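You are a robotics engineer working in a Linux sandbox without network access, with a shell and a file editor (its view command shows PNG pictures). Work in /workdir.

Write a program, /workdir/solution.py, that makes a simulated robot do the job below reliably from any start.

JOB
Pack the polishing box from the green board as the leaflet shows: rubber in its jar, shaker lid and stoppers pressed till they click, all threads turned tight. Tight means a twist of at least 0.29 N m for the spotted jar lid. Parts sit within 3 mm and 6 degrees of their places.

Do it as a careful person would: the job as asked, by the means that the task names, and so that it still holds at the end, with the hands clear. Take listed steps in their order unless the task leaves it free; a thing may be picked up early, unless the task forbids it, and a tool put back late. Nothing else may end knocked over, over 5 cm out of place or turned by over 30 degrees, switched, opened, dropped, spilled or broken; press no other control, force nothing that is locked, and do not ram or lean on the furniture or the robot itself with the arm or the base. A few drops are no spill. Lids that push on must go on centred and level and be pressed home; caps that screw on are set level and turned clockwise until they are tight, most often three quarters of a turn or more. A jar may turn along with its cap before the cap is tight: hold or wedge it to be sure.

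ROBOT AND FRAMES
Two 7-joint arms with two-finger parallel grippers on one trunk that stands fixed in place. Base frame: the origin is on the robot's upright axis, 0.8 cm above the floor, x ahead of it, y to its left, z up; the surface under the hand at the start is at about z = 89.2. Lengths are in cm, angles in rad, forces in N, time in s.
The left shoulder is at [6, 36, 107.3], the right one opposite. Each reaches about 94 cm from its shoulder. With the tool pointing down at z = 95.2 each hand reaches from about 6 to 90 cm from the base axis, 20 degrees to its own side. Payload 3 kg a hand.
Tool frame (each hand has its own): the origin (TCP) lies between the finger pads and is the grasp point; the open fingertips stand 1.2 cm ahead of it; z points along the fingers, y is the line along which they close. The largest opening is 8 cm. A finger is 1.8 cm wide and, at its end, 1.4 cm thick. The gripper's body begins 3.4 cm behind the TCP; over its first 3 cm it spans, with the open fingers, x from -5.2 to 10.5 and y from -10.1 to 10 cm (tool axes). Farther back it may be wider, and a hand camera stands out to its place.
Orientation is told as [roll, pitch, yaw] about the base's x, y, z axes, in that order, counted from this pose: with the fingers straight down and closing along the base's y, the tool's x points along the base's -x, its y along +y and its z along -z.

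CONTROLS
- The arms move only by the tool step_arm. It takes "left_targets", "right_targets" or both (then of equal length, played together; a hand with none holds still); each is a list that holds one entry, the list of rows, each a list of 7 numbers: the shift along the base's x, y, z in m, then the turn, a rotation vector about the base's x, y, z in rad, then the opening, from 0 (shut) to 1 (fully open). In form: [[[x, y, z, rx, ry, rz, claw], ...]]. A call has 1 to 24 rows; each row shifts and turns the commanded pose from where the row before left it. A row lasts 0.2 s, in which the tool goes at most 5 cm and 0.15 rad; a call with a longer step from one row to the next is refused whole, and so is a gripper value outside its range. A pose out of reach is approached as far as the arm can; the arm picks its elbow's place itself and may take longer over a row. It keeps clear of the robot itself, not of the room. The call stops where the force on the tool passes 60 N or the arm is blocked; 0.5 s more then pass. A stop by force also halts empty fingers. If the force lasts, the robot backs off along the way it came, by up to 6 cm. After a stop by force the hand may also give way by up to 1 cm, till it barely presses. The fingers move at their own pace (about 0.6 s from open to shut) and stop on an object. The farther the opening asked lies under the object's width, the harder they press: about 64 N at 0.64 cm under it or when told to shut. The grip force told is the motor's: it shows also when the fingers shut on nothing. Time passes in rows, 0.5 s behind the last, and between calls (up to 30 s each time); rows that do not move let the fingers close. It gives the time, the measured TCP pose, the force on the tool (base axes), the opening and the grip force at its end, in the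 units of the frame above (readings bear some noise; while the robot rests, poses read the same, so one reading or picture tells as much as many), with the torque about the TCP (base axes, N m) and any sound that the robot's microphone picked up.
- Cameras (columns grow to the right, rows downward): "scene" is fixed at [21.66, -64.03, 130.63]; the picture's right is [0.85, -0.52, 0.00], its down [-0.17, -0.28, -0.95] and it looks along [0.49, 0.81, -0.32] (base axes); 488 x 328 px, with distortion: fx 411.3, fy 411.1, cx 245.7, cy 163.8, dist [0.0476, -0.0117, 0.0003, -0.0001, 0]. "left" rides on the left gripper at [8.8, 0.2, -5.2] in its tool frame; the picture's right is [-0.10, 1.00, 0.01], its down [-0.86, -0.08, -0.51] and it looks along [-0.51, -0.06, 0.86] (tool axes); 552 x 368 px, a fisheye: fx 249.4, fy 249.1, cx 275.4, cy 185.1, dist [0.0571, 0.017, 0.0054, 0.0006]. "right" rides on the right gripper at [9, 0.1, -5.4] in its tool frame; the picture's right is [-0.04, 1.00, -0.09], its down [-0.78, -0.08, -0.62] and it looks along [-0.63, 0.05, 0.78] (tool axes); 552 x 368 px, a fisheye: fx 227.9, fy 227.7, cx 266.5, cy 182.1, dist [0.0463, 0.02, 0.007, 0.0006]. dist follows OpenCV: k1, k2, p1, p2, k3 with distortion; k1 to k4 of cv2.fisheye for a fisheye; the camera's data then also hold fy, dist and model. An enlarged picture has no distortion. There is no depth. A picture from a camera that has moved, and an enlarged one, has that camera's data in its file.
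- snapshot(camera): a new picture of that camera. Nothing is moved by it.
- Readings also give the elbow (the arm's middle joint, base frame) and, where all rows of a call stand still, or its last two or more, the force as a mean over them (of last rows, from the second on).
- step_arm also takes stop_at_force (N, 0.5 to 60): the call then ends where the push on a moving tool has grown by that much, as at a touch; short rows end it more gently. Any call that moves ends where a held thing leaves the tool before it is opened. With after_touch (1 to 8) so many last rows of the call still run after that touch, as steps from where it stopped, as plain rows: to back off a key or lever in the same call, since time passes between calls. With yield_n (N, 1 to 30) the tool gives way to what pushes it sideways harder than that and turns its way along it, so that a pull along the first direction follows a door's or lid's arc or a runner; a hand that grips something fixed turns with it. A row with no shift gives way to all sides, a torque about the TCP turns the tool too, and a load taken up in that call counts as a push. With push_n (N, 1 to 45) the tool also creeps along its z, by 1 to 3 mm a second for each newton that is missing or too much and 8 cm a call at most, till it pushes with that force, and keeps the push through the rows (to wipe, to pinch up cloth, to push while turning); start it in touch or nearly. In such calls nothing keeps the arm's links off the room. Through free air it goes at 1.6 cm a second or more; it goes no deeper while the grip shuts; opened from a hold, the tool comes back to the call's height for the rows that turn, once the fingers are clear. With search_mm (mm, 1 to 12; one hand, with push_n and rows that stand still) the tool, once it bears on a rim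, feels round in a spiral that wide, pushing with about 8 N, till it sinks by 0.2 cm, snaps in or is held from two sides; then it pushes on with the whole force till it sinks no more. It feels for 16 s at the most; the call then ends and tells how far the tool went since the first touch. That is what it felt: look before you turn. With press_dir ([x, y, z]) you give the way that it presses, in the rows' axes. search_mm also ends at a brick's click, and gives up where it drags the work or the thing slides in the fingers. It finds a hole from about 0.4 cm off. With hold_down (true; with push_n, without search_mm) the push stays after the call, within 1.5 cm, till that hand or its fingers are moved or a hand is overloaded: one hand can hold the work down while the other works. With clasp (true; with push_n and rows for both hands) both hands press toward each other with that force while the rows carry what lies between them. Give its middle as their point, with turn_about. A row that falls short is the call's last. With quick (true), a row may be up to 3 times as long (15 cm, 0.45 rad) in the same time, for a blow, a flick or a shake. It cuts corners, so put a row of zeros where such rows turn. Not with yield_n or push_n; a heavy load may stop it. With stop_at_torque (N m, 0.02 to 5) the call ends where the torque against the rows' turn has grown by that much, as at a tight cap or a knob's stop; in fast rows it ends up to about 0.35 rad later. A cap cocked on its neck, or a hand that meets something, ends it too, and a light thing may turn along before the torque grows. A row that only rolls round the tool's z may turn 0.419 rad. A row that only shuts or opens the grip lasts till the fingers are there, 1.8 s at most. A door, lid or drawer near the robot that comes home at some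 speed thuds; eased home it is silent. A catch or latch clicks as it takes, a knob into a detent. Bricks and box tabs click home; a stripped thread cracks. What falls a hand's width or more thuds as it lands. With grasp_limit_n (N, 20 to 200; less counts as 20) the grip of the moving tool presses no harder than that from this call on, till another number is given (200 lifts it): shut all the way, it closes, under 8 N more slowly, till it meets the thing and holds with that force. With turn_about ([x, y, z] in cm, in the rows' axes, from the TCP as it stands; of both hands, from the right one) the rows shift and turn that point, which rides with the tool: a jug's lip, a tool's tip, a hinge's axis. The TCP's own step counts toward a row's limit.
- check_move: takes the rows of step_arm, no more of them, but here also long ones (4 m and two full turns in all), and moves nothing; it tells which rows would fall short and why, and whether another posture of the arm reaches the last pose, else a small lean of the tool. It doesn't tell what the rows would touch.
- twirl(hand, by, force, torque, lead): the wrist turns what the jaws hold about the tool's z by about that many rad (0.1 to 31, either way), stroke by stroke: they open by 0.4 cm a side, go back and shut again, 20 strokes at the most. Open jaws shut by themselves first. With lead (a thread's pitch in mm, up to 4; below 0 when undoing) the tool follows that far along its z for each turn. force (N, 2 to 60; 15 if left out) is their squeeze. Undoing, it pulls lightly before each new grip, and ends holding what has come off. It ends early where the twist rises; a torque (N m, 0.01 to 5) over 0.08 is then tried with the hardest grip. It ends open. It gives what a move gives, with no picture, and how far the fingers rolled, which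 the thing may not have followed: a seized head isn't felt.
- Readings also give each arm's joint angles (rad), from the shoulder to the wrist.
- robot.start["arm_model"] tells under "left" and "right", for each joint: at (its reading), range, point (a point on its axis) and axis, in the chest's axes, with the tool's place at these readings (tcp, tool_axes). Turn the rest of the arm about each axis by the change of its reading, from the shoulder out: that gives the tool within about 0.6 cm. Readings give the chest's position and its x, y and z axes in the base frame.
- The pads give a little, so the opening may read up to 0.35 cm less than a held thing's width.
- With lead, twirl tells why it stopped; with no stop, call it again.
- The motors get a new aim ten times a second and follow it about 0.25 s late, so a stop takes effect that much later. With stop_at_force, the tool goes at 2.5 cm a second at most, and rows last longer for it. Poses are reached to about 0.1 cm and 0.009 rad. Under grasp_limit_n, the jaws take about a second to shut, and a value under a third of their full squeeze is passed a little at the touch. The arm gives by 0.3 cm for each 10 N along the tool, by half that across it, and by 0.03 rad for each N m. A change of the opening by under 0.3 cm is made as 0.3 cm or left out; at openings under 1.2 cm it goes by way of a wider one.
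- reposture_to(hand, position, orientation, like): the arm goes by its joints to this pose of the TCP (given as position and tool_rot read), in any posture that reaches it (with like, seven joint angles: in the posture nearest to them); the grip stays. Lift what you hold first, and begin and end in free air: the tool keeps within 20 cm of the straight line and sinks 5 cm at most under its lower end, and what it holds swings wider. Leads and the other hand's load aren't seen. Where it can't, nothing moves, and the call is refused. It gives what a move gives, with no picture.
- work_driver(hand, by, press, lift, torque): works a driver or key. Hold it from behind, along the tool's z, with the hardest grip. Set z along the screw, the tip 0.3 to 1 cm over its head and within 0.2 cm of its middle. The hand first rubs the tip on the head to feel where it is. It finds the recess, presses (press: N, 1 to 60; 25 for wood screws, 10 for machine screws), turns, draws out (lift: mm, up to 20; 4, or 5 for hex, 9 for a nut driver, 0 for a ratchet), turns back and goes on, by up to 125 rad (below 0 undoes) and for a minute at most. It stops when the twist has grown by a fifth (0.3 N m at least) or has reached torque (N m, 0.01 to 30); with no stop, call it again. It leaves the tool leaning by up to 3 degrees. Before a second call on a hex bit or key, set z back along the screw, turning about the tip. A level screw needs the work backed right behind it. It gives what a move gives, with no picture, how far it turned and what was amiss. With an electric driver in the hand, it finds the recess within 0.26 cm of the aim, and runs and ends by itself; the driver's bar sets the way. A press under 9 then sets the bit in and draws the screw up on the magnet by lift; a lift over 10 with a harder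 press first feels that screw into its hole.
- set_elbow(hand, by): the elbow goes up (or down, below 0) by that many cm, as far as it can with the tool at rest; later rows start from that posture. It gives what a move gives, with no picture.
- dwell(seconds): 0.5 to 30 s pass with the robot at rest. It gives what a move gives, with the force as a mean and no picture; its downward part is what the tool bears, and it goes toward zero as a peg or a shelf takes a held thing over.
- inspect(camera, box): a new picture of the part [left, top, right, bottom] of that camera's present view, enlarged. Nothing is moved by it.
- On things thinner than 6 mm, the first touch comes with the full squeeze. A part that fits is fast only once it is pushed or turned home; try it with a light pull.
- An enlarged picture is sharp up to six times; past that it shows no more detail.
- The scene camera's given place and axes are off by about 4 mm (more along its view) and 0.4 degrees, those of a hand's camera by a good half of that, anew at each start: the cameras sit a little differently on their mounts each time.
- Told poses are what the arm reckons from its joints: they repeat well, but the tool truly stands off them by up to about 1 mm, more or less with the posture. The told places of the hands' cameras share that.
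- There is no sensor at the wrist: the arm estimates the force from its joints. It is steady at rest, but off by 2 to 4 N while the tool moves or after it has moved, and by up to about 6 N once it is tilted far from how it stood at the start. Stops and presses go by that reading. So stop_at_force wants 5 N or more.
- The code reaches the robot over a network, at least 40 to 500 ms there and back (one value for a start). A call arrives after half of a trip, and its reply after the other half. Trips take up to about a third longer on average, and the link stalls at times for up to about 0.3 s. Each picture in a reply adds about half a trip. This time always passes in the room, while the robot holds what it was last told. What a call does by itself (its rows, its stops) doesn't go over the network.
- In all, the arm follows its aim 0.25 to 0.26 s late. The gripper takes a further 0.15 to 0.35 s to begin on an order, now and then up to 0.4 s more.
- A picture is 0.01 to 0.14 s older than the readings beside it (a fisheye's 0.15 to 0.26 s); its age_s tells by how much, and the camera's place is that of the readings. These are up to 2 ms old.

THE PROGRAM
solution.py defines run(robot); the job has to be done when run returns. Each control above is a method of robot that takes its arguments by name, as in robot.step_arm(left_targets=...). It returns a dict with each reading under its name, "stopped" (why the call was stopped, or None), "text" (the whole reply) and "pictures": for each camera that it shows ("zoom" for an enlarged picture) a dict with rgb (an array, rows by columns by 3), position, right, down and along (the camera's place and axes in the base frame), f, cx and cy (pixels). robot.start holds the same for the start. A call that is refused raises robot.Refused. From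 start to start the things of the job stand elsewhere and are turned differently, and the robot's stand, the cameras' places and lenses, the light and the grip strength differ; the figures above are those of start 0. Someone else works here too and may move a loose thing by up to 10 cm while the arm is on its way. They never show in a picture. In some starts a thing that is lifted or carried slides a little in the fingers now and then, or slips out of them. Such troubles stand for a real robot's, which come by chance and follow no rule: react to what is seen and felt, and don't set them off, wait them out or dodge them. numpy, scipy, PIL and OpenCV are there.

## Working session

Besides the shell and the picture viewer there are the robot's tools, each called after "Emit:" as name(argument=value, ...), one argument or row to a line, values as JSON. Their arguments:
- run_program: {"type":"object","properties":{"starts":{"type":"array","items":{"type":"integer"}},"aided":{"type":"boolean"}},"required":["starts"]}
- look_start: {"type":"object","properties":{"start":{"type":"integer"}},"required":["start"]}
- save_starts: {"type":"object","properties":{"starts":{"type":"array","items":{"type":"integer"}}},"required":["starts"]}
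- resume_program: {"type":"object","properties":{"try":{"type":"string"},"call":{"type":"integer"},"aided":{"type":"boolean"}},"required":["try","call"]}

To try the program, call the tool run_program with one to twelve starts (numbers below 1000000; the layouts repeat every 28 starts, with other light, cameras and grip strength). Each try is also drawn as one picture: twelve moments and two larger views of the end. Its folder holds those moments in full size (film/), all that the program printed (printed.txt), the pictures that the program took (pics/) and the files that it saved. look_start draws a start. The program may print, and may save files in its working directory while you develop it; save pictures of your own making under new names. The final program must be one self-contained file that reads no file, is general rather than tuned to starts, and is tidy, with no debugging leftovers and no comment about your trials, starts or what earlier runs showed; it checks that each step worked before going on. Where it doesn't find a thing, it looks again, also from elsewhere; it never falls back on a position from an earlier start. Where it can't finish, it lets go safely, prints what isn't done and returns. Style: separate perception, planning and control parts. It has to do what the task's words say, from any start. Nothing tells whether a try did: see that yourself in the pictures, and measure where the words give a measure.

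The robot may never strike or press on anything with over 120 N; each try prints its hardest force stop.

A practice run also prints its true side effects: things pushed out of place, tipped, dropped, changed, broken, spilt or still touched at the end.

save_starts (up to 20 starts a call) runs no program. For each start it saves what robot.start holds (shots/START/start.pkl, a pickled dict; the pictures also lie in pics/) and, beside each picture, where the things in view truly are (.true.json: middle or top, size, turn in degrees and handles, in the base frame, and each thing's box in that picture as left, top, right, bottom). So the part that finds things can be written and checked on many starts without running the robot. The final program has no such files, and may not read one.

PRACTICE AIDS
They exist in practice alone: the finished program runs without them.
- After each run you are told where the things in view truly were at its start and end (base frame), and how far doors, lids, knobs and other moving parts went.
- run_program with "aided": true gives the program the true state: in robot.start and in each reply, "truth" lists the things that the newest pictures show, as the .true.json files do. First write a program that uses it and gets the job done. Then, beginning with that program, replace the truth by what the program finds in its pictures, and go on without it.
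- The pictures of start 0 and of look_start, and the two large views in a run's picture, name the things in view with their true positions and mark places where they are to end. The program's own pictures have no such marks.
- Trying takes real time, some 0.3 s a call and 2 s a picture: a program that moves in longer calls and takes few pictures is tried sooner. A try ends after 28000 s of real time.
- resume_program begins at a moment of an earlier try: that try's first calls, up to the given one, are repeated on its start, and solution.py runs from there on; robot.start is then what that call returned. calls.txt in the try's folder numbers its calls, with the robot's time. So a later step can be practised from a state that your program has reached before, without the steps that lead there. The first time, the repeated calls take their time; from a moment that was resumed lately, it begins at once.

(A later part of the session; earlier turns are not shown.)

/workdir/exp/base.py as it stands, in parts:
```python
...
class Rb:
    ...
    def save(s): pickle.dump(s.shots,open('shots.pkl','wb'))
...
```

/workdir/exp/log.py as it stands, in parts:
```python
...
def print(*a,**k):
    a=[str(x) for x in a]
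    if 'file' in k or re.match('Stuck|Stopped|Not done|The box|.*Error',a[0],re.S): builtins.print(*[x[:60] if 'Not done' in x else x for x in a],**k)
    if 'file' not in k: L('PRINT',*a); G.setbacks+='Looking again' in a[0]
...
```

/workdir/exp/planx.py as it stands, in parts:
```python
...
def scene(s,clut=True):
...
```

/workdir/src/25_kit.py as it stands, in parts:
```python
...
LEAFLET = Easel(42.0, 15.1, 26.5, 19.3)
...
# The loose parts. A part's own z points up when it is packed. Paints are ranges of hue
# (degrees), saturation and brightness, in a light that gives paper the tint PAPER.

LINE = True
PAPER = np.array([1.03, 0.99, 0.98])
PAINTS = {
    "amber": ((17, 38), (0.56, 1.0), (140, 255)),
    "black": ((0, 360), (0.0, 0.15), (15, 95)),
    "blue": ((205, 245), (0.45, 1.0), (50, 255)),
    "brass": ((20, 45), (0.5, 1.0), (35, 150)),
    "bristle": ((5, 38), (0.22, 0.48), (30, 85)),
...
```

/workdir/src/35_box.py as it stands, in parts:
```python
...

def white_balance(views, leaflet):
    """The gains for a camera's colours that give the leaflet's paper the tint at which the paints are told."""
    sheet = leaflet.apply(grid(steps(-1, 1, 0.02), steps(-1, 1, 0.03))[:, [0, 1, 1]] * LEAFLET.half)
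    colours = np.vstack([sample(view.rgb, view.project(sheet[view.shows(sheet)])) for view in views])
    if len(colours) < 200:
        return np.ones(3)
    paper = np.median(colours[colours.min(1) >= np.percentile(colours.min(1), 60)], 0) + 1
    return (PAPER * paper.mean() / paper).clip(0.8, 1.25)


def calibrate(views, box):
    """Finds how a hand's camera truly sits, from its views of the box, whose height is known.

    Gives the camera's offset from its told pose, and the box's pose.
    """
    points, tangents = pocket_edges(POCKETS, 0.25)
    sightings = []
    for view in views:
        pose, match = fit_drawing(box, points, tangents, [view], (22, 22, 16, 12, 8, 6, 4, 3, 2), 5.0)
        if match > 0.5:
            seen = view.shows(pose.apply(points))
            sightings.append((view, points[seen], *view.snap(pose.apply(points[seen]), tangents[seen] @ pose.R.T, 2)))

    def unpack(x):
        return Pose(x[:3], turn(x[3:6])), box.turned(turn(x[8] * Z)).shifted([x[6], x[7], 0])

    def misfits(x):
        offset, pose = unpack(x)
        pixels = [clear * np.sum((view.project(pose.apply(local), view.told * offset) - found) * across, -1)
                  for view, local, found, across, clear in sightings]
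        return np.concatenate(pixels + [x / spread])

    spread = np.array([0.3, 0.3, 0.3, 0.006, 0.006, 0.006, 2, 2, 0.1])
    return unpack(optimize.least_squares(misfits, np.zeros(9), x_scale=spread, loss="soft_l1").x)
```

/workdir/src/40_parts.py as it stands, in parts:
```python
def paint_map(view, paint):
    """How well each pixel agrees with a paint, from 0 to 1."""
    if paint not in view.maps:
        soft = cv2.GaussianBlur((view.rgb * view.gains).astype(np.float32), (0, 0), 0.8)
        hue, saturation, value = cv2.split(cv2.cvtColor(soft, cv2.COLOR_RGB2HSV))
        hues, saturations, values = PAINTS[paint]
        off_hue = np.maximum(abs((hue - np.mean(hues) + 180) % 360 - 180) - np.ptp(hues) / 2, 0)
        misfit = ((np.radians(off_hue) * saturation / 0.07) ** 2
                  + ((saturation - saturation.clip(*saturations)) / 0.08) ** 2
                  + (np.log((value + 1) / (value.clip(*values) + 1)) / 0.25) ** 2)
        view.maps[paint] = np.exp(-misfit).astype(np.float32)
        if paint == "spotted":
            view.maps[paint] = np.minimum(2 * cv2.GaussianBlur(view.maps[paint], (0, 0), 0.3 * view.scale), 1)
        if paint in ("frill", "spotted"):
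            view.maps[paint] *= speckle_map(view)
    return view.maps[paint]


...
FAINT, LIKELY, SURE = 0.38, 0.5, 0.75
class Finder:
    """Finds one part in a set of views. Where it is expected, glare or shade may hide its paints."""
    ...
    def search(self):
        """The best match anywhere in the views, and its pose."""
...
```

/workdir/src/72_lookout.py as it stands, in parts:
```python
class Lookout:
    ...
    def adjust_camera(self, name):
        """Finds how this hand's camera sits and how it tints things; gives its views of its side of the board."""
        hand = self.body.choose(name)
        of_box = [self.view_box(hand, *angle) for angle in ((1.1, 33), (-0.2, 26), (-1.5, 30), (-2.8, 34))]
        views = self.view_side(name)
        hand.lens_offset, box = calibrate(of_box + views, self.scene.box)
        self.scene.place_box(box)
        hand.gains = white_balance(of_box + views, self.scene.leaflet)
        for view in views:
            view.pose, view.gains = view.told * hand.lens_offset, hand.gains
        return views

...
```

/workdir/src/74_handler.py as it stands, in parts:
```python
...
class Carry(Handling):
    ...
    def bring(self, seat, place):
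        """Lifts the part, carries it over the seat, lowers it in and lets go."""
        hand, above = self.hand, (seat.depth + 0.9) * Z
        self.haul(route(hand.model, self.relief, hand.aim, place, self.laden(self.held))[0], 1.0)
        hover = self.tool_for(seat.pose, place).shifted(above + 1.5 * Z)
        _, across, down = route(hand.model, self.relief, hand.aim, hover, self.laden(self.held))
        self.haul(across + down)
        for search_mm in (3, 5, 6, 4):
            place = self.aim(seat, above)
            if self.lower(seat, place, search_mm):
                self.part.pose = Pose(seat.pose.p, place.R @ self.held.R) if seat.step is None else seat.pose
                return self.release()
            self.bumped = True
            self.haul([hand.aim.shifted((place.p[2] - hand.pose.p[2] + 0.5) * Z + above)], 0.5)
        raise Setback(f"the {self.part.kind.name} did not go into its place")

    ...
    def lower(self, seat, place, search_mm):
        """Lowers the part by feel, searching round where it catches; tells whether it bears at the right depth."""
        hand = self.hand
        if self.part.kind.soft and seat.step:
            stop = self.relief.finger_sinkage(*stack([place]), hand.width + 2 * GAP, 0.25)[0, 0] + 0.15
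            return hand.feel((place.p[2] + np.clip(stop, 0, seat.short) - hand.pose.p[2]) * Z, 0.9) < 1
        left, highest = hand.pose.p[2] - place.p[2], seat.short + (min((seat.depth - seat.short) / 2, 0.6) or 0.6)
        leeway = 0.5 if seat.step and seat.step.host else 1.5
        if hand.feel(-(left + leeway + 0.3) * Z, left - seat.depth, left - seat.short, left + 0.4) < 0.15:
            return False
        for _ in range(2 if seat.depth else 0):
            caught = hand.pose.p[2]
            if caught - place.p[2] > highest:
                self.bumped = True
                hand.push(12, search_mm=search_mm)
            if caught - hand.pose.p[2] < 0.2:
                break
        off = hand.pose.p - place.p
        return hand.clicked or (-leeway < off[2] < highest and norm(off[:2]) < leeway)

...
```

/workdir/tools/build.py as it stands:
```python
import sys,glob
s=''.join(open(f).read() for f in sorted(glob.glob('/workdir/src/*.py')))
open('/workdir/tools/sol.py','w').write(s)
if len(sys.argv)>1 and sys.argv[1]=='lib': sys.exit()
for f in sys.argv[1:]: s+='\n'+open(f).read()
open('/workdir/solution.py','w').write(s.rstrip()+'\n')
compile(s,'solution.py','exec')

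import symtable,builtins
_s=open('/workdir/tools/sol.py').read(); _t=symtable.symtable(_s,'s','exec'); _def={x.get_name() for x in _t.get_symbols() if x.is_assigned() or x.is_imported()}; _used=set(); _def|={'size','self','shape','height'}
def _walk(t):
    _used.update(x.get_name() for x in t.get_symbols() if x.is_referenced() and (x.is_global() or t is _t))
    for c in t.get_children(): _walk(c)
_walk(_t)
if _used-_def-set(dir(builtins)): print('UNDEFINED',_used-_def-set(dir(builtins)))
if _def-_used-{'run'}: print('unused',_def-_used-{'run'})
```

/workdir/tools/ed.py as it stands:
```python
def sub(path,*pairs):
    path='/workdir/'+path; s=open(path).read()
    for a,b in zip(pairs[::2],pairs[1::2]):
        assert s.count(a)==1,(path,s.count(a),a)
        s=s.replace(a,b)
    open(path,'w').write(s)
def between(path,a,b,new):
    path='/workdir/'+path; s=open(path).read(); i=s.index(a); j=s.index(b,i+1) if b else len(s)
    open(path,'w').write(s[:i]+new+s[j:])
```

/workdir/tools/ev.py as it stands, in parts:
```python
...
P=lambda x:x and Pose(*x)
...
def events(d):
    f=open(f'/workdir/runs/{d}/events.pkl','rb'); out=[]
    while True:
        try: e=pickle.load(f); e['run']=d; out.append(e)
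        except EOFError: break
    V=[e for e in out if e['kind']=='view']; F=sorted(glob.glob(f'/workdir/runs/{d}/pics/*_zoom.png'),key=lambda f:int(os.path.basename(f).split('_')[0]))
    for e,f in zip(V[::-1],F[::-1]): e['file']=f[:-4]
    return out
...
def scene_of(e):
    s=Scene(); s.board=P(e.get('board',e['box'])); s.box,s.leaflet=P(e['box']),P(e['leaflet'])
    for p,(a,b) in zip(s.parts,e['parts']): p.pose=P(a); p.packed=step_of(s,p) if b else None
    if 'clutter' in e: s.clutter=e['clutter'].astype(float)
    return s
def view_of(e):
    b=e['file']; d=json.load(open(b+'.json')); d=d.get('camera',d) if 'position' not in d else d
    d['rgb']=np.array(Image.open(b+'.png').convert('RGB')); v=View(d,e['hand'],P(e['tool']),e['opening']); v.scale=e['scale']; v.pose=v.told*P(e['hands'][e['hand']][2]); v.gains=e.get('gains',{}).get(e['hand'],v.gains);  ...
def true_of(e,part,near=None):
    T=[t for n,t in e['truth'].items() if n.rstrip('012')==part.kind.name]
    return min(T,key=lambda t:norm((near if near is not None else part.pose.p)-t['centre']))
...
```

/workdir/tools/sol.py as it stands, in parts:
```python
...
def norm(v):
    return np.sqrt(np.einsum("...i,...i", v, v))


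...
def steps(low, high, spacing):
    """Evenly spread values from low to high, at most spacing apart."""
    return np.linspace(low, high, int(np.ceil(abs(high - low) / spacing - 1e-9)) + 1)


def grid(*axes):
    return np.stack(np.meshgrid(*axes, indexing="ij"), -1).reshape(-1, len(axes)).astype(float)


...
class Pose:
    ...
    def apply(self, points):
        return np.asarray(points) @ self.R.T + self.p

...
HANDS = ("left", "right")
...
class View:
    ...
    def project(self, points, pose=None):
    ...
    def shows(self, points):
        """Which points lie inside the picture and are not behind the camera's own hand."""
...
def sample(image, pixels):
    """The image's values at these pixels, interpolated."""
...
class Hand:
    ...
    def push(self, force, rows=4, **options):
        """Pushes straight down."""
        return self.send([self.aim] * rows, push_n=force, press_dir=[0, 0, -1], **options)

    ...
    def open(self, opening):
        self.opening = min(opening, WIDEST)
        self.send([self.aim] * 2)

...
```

View /workdir/pics/a.png

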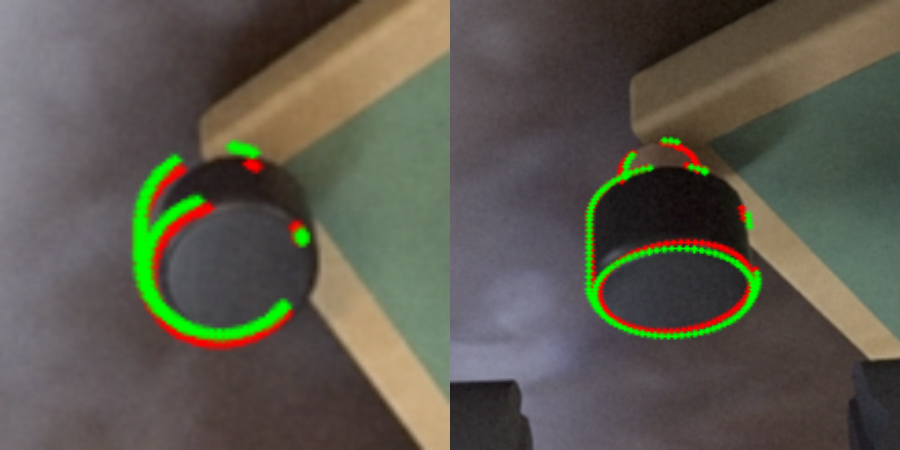

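```bash
cd /workdir && cp -r src bak/src14 && cat > exp/e1.py <<'E'
from ed import *
sub('src/74_handler.py','''                self.bumped = True
                hand.push(12, search_mm=search_mm)
''','''                self.bumped, give = True, 0.15
                hand.push(12, search_mm=search_mm)
''','''        leeway = 0.5 if seat.step and seat.step.host else 1.5
''','''        leeway, give = 0.5 if seat.step and seat.step.host else 1.5, 0.0
''','(-leeway < off[2] < highest and','(-leeway < off[2] < highest - give and')
between('src/35_box.py','def white_balance','def calibrate','''def colours_at(views, points):
    return np.vstack([sample(view.rgb, view.project(points[view.shows(points)])) for view in views])


def white_balance(views, leaflet):
    """The gains for a camera's colours that give the leaflet's paper the tint at which the paints are told."""
    sheet = grid(steps(-1, 1, 0.02), steps(-1, 1, 0.03))[:, [0, 1, 1]] * LEAFLET.half
    colours = colours_at(views, leaflet.apply(sheet))
    if len(colours) < 200:
        return np.ones(3)
    paper = np.median(colours[colours.min(1) >= np.percentile(colours.min(1), 60)], 0) + 1
    return (PAPER * paper.mean() / paper).clip(0.8, 1.25)


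def exposure(views, board):
    """How many times too bright a camera shows the baize, if that is beyond what the paints allow for; else 1."""
    places = grid(steps(-27, 27, 0.5), steps(-11, 11, 0.5), [0])
    ratio = np.median(colours_at(views, board.apply(places[abs(places[:, 0]) > 15])).mean(1)) / BAIZE_BRIGHTNESS
    return 1.0 if 0.67 < ratio < 1.4 else ratio


''')
sub('src/25_kit.py','''in a light that gives paper the tint PAPER.
''','''in a light that gives paper the tint PAPER and the
# baize the brightness BAIZE_BRIGHTNESS.
''','PAPER = np.array([1.03, 0.99, 0.98])','PAPER, BAIZE_BRIGHTNESS = np.array([1.03, 0.99, 0.98]), 85')
sub('src/72_lookout.py','white_balance(of_box + views, self.scene.leaflet)','white_balance(of_box + views, self.scene.leaflet) / exposure(of_box + views, self.scene.board)')
sub('src/40_parts.py','''        hues, saturations, values = PAINTS[paint]
''','''        hues, saturations, values = PAINTS[paint]
        value, values = value.clip(0, 255), (min(values[0], 230 * view.gains.mean()), values[1])
''')
E
cat tools/ed.py; ./py exp/e1.py; grep -n "def calibrate" -B14 src/35_box.py | head -30; ./py tools/build.py lib
cat > exp/r176.py <<'E'
from ev import *
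E=events('048_start176'); A=[e for e in E if e['kind']=='advance'] 
print(len(A))
V=[e for e in E if e['kind']=='view' and e['stack']==['survey'] and 'file' in e]
last=E[-1]; s=scene_of(last); print([(e['n'],e['hand']) for e in V])
print(open('runs/048_start176/printed.txt').read()[:500])
ims=[]
for h in HANDS:
    vs=[view_of(e) for e in V if e['hand']==h][-7:]
    for v in vs: v.pose=v.told*P(last['hands'][h][2])
    ex=exposure(vs,s.board); wb=white_balance(vs,s.leaflet); print(h,ex,wb)
    if h=='right': continue
    for g in (wb,wb/ex):
        for v in vs: v.gains=g; v.maps={}
        for p in s.parts: p.pose=None; p.packed=None
        out=[]
        for p in s.parts:
            sc,pose=Finder(s,p,vs[-3:]).search()
            if sc>FAINT: p.pose=pose
            if pose is not None: out.append(f"{p.kind.name} {sc:.2f} e{norm(pose.p-true_of(V[-1],p,pose.p)['centre']):.1f}")
        print(out)
        ims.append(np.hstack([cv2.resize((v.rgb*g).clip(0,255).astype(np.uint8),(520,400)) for v in vs[-3:]]))
Image.fromarray(np.vstack(ims)).save('pics/a.png')
E
./py exp/r176.py
```

```text
def sub(path,*pairs):
    path='/workdir/'+path; s=open(path).read()
    for a,b in zip(pairs[::2],pairs[1::2]):
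        assert s.count(a)==1,(path,s.count(a),a)
        s=s.replace(a,b)
    open(path,'w').write(s)
def between(path,a,b,new):
    path='/workdir/'+path; s=open(path).read(); i=s.index(a); j=s.index(b,i+1) if b else len(s)
    open(path,'w').write(s[:i]+new+s[j:])
122-    colours = colours_at(views, leaflet.apply(sheet))
123-    if len(colours) < 200:
124-        return np.ones(3)
125-    paper = np.median(colours[colours.min(1) >= np.percentile(colours.min(1), 60)], 0) + 1
126-    return (PAPER * paper.mean() / paper).clip(0.8, 1.25)
127-
128-
129-def exposure(views, board):
130-    """How many times too bright a camera shows the baize, if that is beyond what the paints allow for; else 1."""
131-    places = grid(steps(-27, 27, 0.5), steps(-11, 11, 0.5), [0])
132-    ratio = np.median(colours_at(views, board.apply(places[abs(places[:, 0]) > 15])).mean(1)) / BAIZE_BRIGHTNESS
133-    return 1.0 if 0.67 < ratio < 1.4 else ratio
134-
135-
136:def calibrate(views, box):
8
[(4, 'left'), (9, 'left'), (12, 'left'), (15, 'left'), (18, 'left'), (21, 'left'), (24, 'left'), (27, 'left'), (32, 'right'), (35, 'right'), (38, 'right'), (41, 'right'), (45, 'right'), (49, 'right'), (53, 'right')]
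Stuck: no way was found to fetch the rubber.
Stuck: no way was found to fetch the rubber.
Stuck: no way was found to fetch the rubber.
Not done: rubber, spotted jar lid, shaker, shaker lid, shell

left 2.4862745098039216 [1.03 0.99 0.98]
['oil bottle 0.38 e43.8', 'polish bottle 0.29 e58.8', 'spotted jar lid 0.52 e0.1', 'cork block 0.36 e67.5', 'shellac stick 0.34 e62.4', 'shaker 1.00 e0.1', 'jar 0.53 e0.1', 'shaker lid 0.86 e0.1', 'brush 0.45 e0.1', 'rubber 0.42 e0.3']
['oil bottle 0.35 e43.8', 'polish bottle 0.30 e58.6', 'spotted jar lid 0.51 e0.1', 'cork block 0.36 e68.2', 'shellac stick 0.27 e61.8', 'shaker 1.00 e0.1', 'jar 0.53 e0.1', 'shaker lid 0.86 e0.1', 'brush 0.81 e0.1', 'rubber 0.95 e0.3', 'stopper 0.32 e62.2', 'stopper 0.32 e62.2', 'stopper 0.32 e62.2']
right 1.0 [0.96 1.03 1.02]
```

View /workdir/pics/a.png

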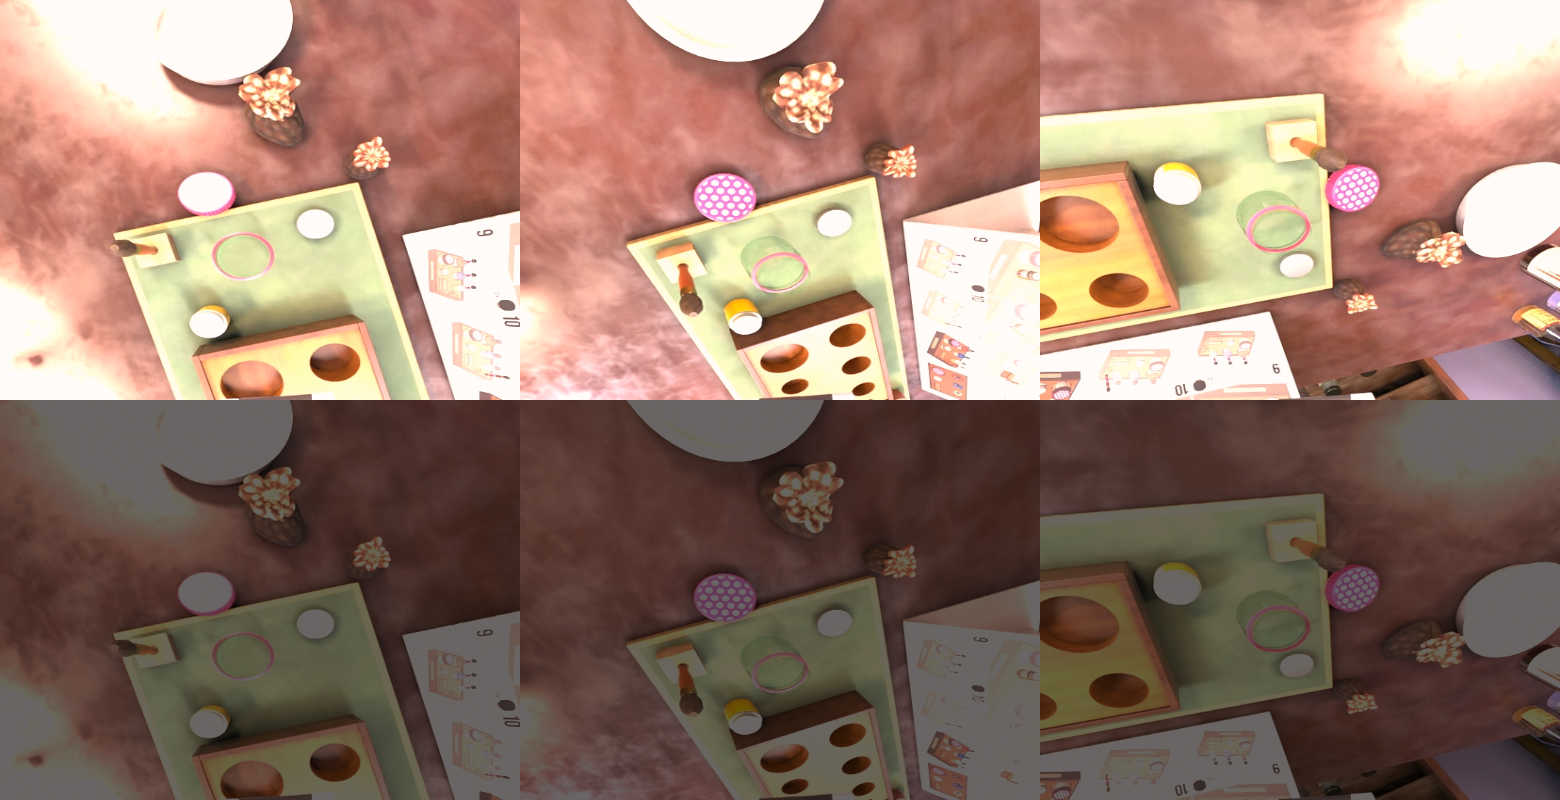

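```bash
cd /workdir && grep -E "tighten|BOX \[|take_lid|PRINT" runs/048_start106/log.txt | cut -c1-200; awk 'length>120{print FILENAME": "FNR}' src/*
```

```text
 PRINT Looking again: the rubber is not where it was.
 PRINT Looking again: the spotted jar lid was missed.
  < take_lid grip 34.9
   < take_lid grip 35.0
  < tighten 0.0 [0.0, 0.0, -25.0] rel 183.0
  BOX [-0.03, 0.05]
   < take_lid grip 35.1
  < tighten 0.35 [0.0, 0.0, -16.0] rel 164.0
  BOX [0.2, 0.03, 0.08, 0.32, 0.15, 0.17, 0.17, 0.18, 0.19, 0.32, 0.32, 0.1, 0.05, -0.15, 0.0, -0.05, -0.0, 0.04, 0.15, 0.18, 0.29, 0.23]
   < take_lid grip 34.7
  < tighten 0.0 [0.0, 0.0, -30.0] rel 164.0
  BOX [-0.09]
   < take_lid grip 34.7
  < tighten 0.53 [0.0, 0.0, -20.0] rel 163.0
  BOX [-0.02, 0.22, 0.06, 0.04, 0.11, 0.01, 0.12, 0.07, 0.19, 0.39, 0.2, 0.11, 0.29, 0.35, 0.14, -0.01, 0.08, 0.04, 0.06, 0.09, 0.07, 0.06]
 PRINT Looking again: the spotted jar lid did not get tight.
  < take_lid grip 34.9
   < take_lid grip 34.8
  < tighten 0.15 [0.0, 0.0, -25.0] rel 164.0
  BOX [-0.03, 0.18, -0.06, -0.09, -0.09, 0.03, 0.08, 0.09, -0.01, 0.16, 0.16, -0.09, 0.03, 0.02, -0.02, -0.13, -0.02, 0.04, 0.14, -0.02, -0.03, 0.14]
   < take_lid grip 35.5
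  < tighten 0.5 [0.0, 0.0, -16.0] rel 163.0
  BOX [0.2, 0.26, 0.18, 0.06, 0.15, 0.08, -0.04, -0.07, -0.17, -0.06, 0.04, 0.19, 0.41, 0.41, 0.31, 0.1, 0.01, -0.07, 0.04, 0.08, 0.06, 0.03]
   < take_lid grip 35.0
  < tighten 0.48 [0.0, 0.0, -30.0] rel 164.0
  BOX [0.45, 0.25, 0.2, 0.3, 0.18, 0.31, 0.16, 0.22, 0.14, -0.02, 0.01, 0.03, -0.09, -0.08, 0.04, 0.22, -0.04, 0.21, 0.24, 0.17, 0.04, 0.08]
 PRINT Looking again: the polish bottle slipped out.
 PRINT Looking again: the stopper slipped out.
PRINT The box is packed.
```

```bash
cd /workdir && ./py tools/build.py && cp solution.py bak/final_v2.py && cp -r src bak/src15 && wc -l solution.py && tail -15 solution.py && head -20 solution.py && ./py -m pyflakes solution.py 2>&1 | head
```

```text
2726 solution.py
        for hand in self.body.hands.values():
            with suppress(Setback):
                self.body.park(hand)


def run(robot):
    packer = Packer(robot)
    try:
        packer.lookout.survey(robot.start["pictures"])
        packer.work()
    except Setback as setback:
        print(f"Stopped: {setback}.")
    packer.withdraw()
    left = [step.name for step in packer.scene.pending(STEPS)]
    print("Not done: " + ", ".join(left) if left else "The box is packed.")
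"""Packs the polishing box in the order that its leaflet shows.

The file has five parts: geometry, the shapes of the kit, perception, planning and control.
Lengths are in cm, angles in rad, forces in N.
"""
import itertools
import re
from contextlib import suppress
from dataclasses import dataclass, replace
from functools import cache, cached_property

import cv2
import numpy as np
from scipy import ndimage, optimize
from scipy.spatial import KDTree
from scipy.spatial.transform import Rotation


# ======================================================================================
# Geometry
python3.13: No module named pyflakes
```

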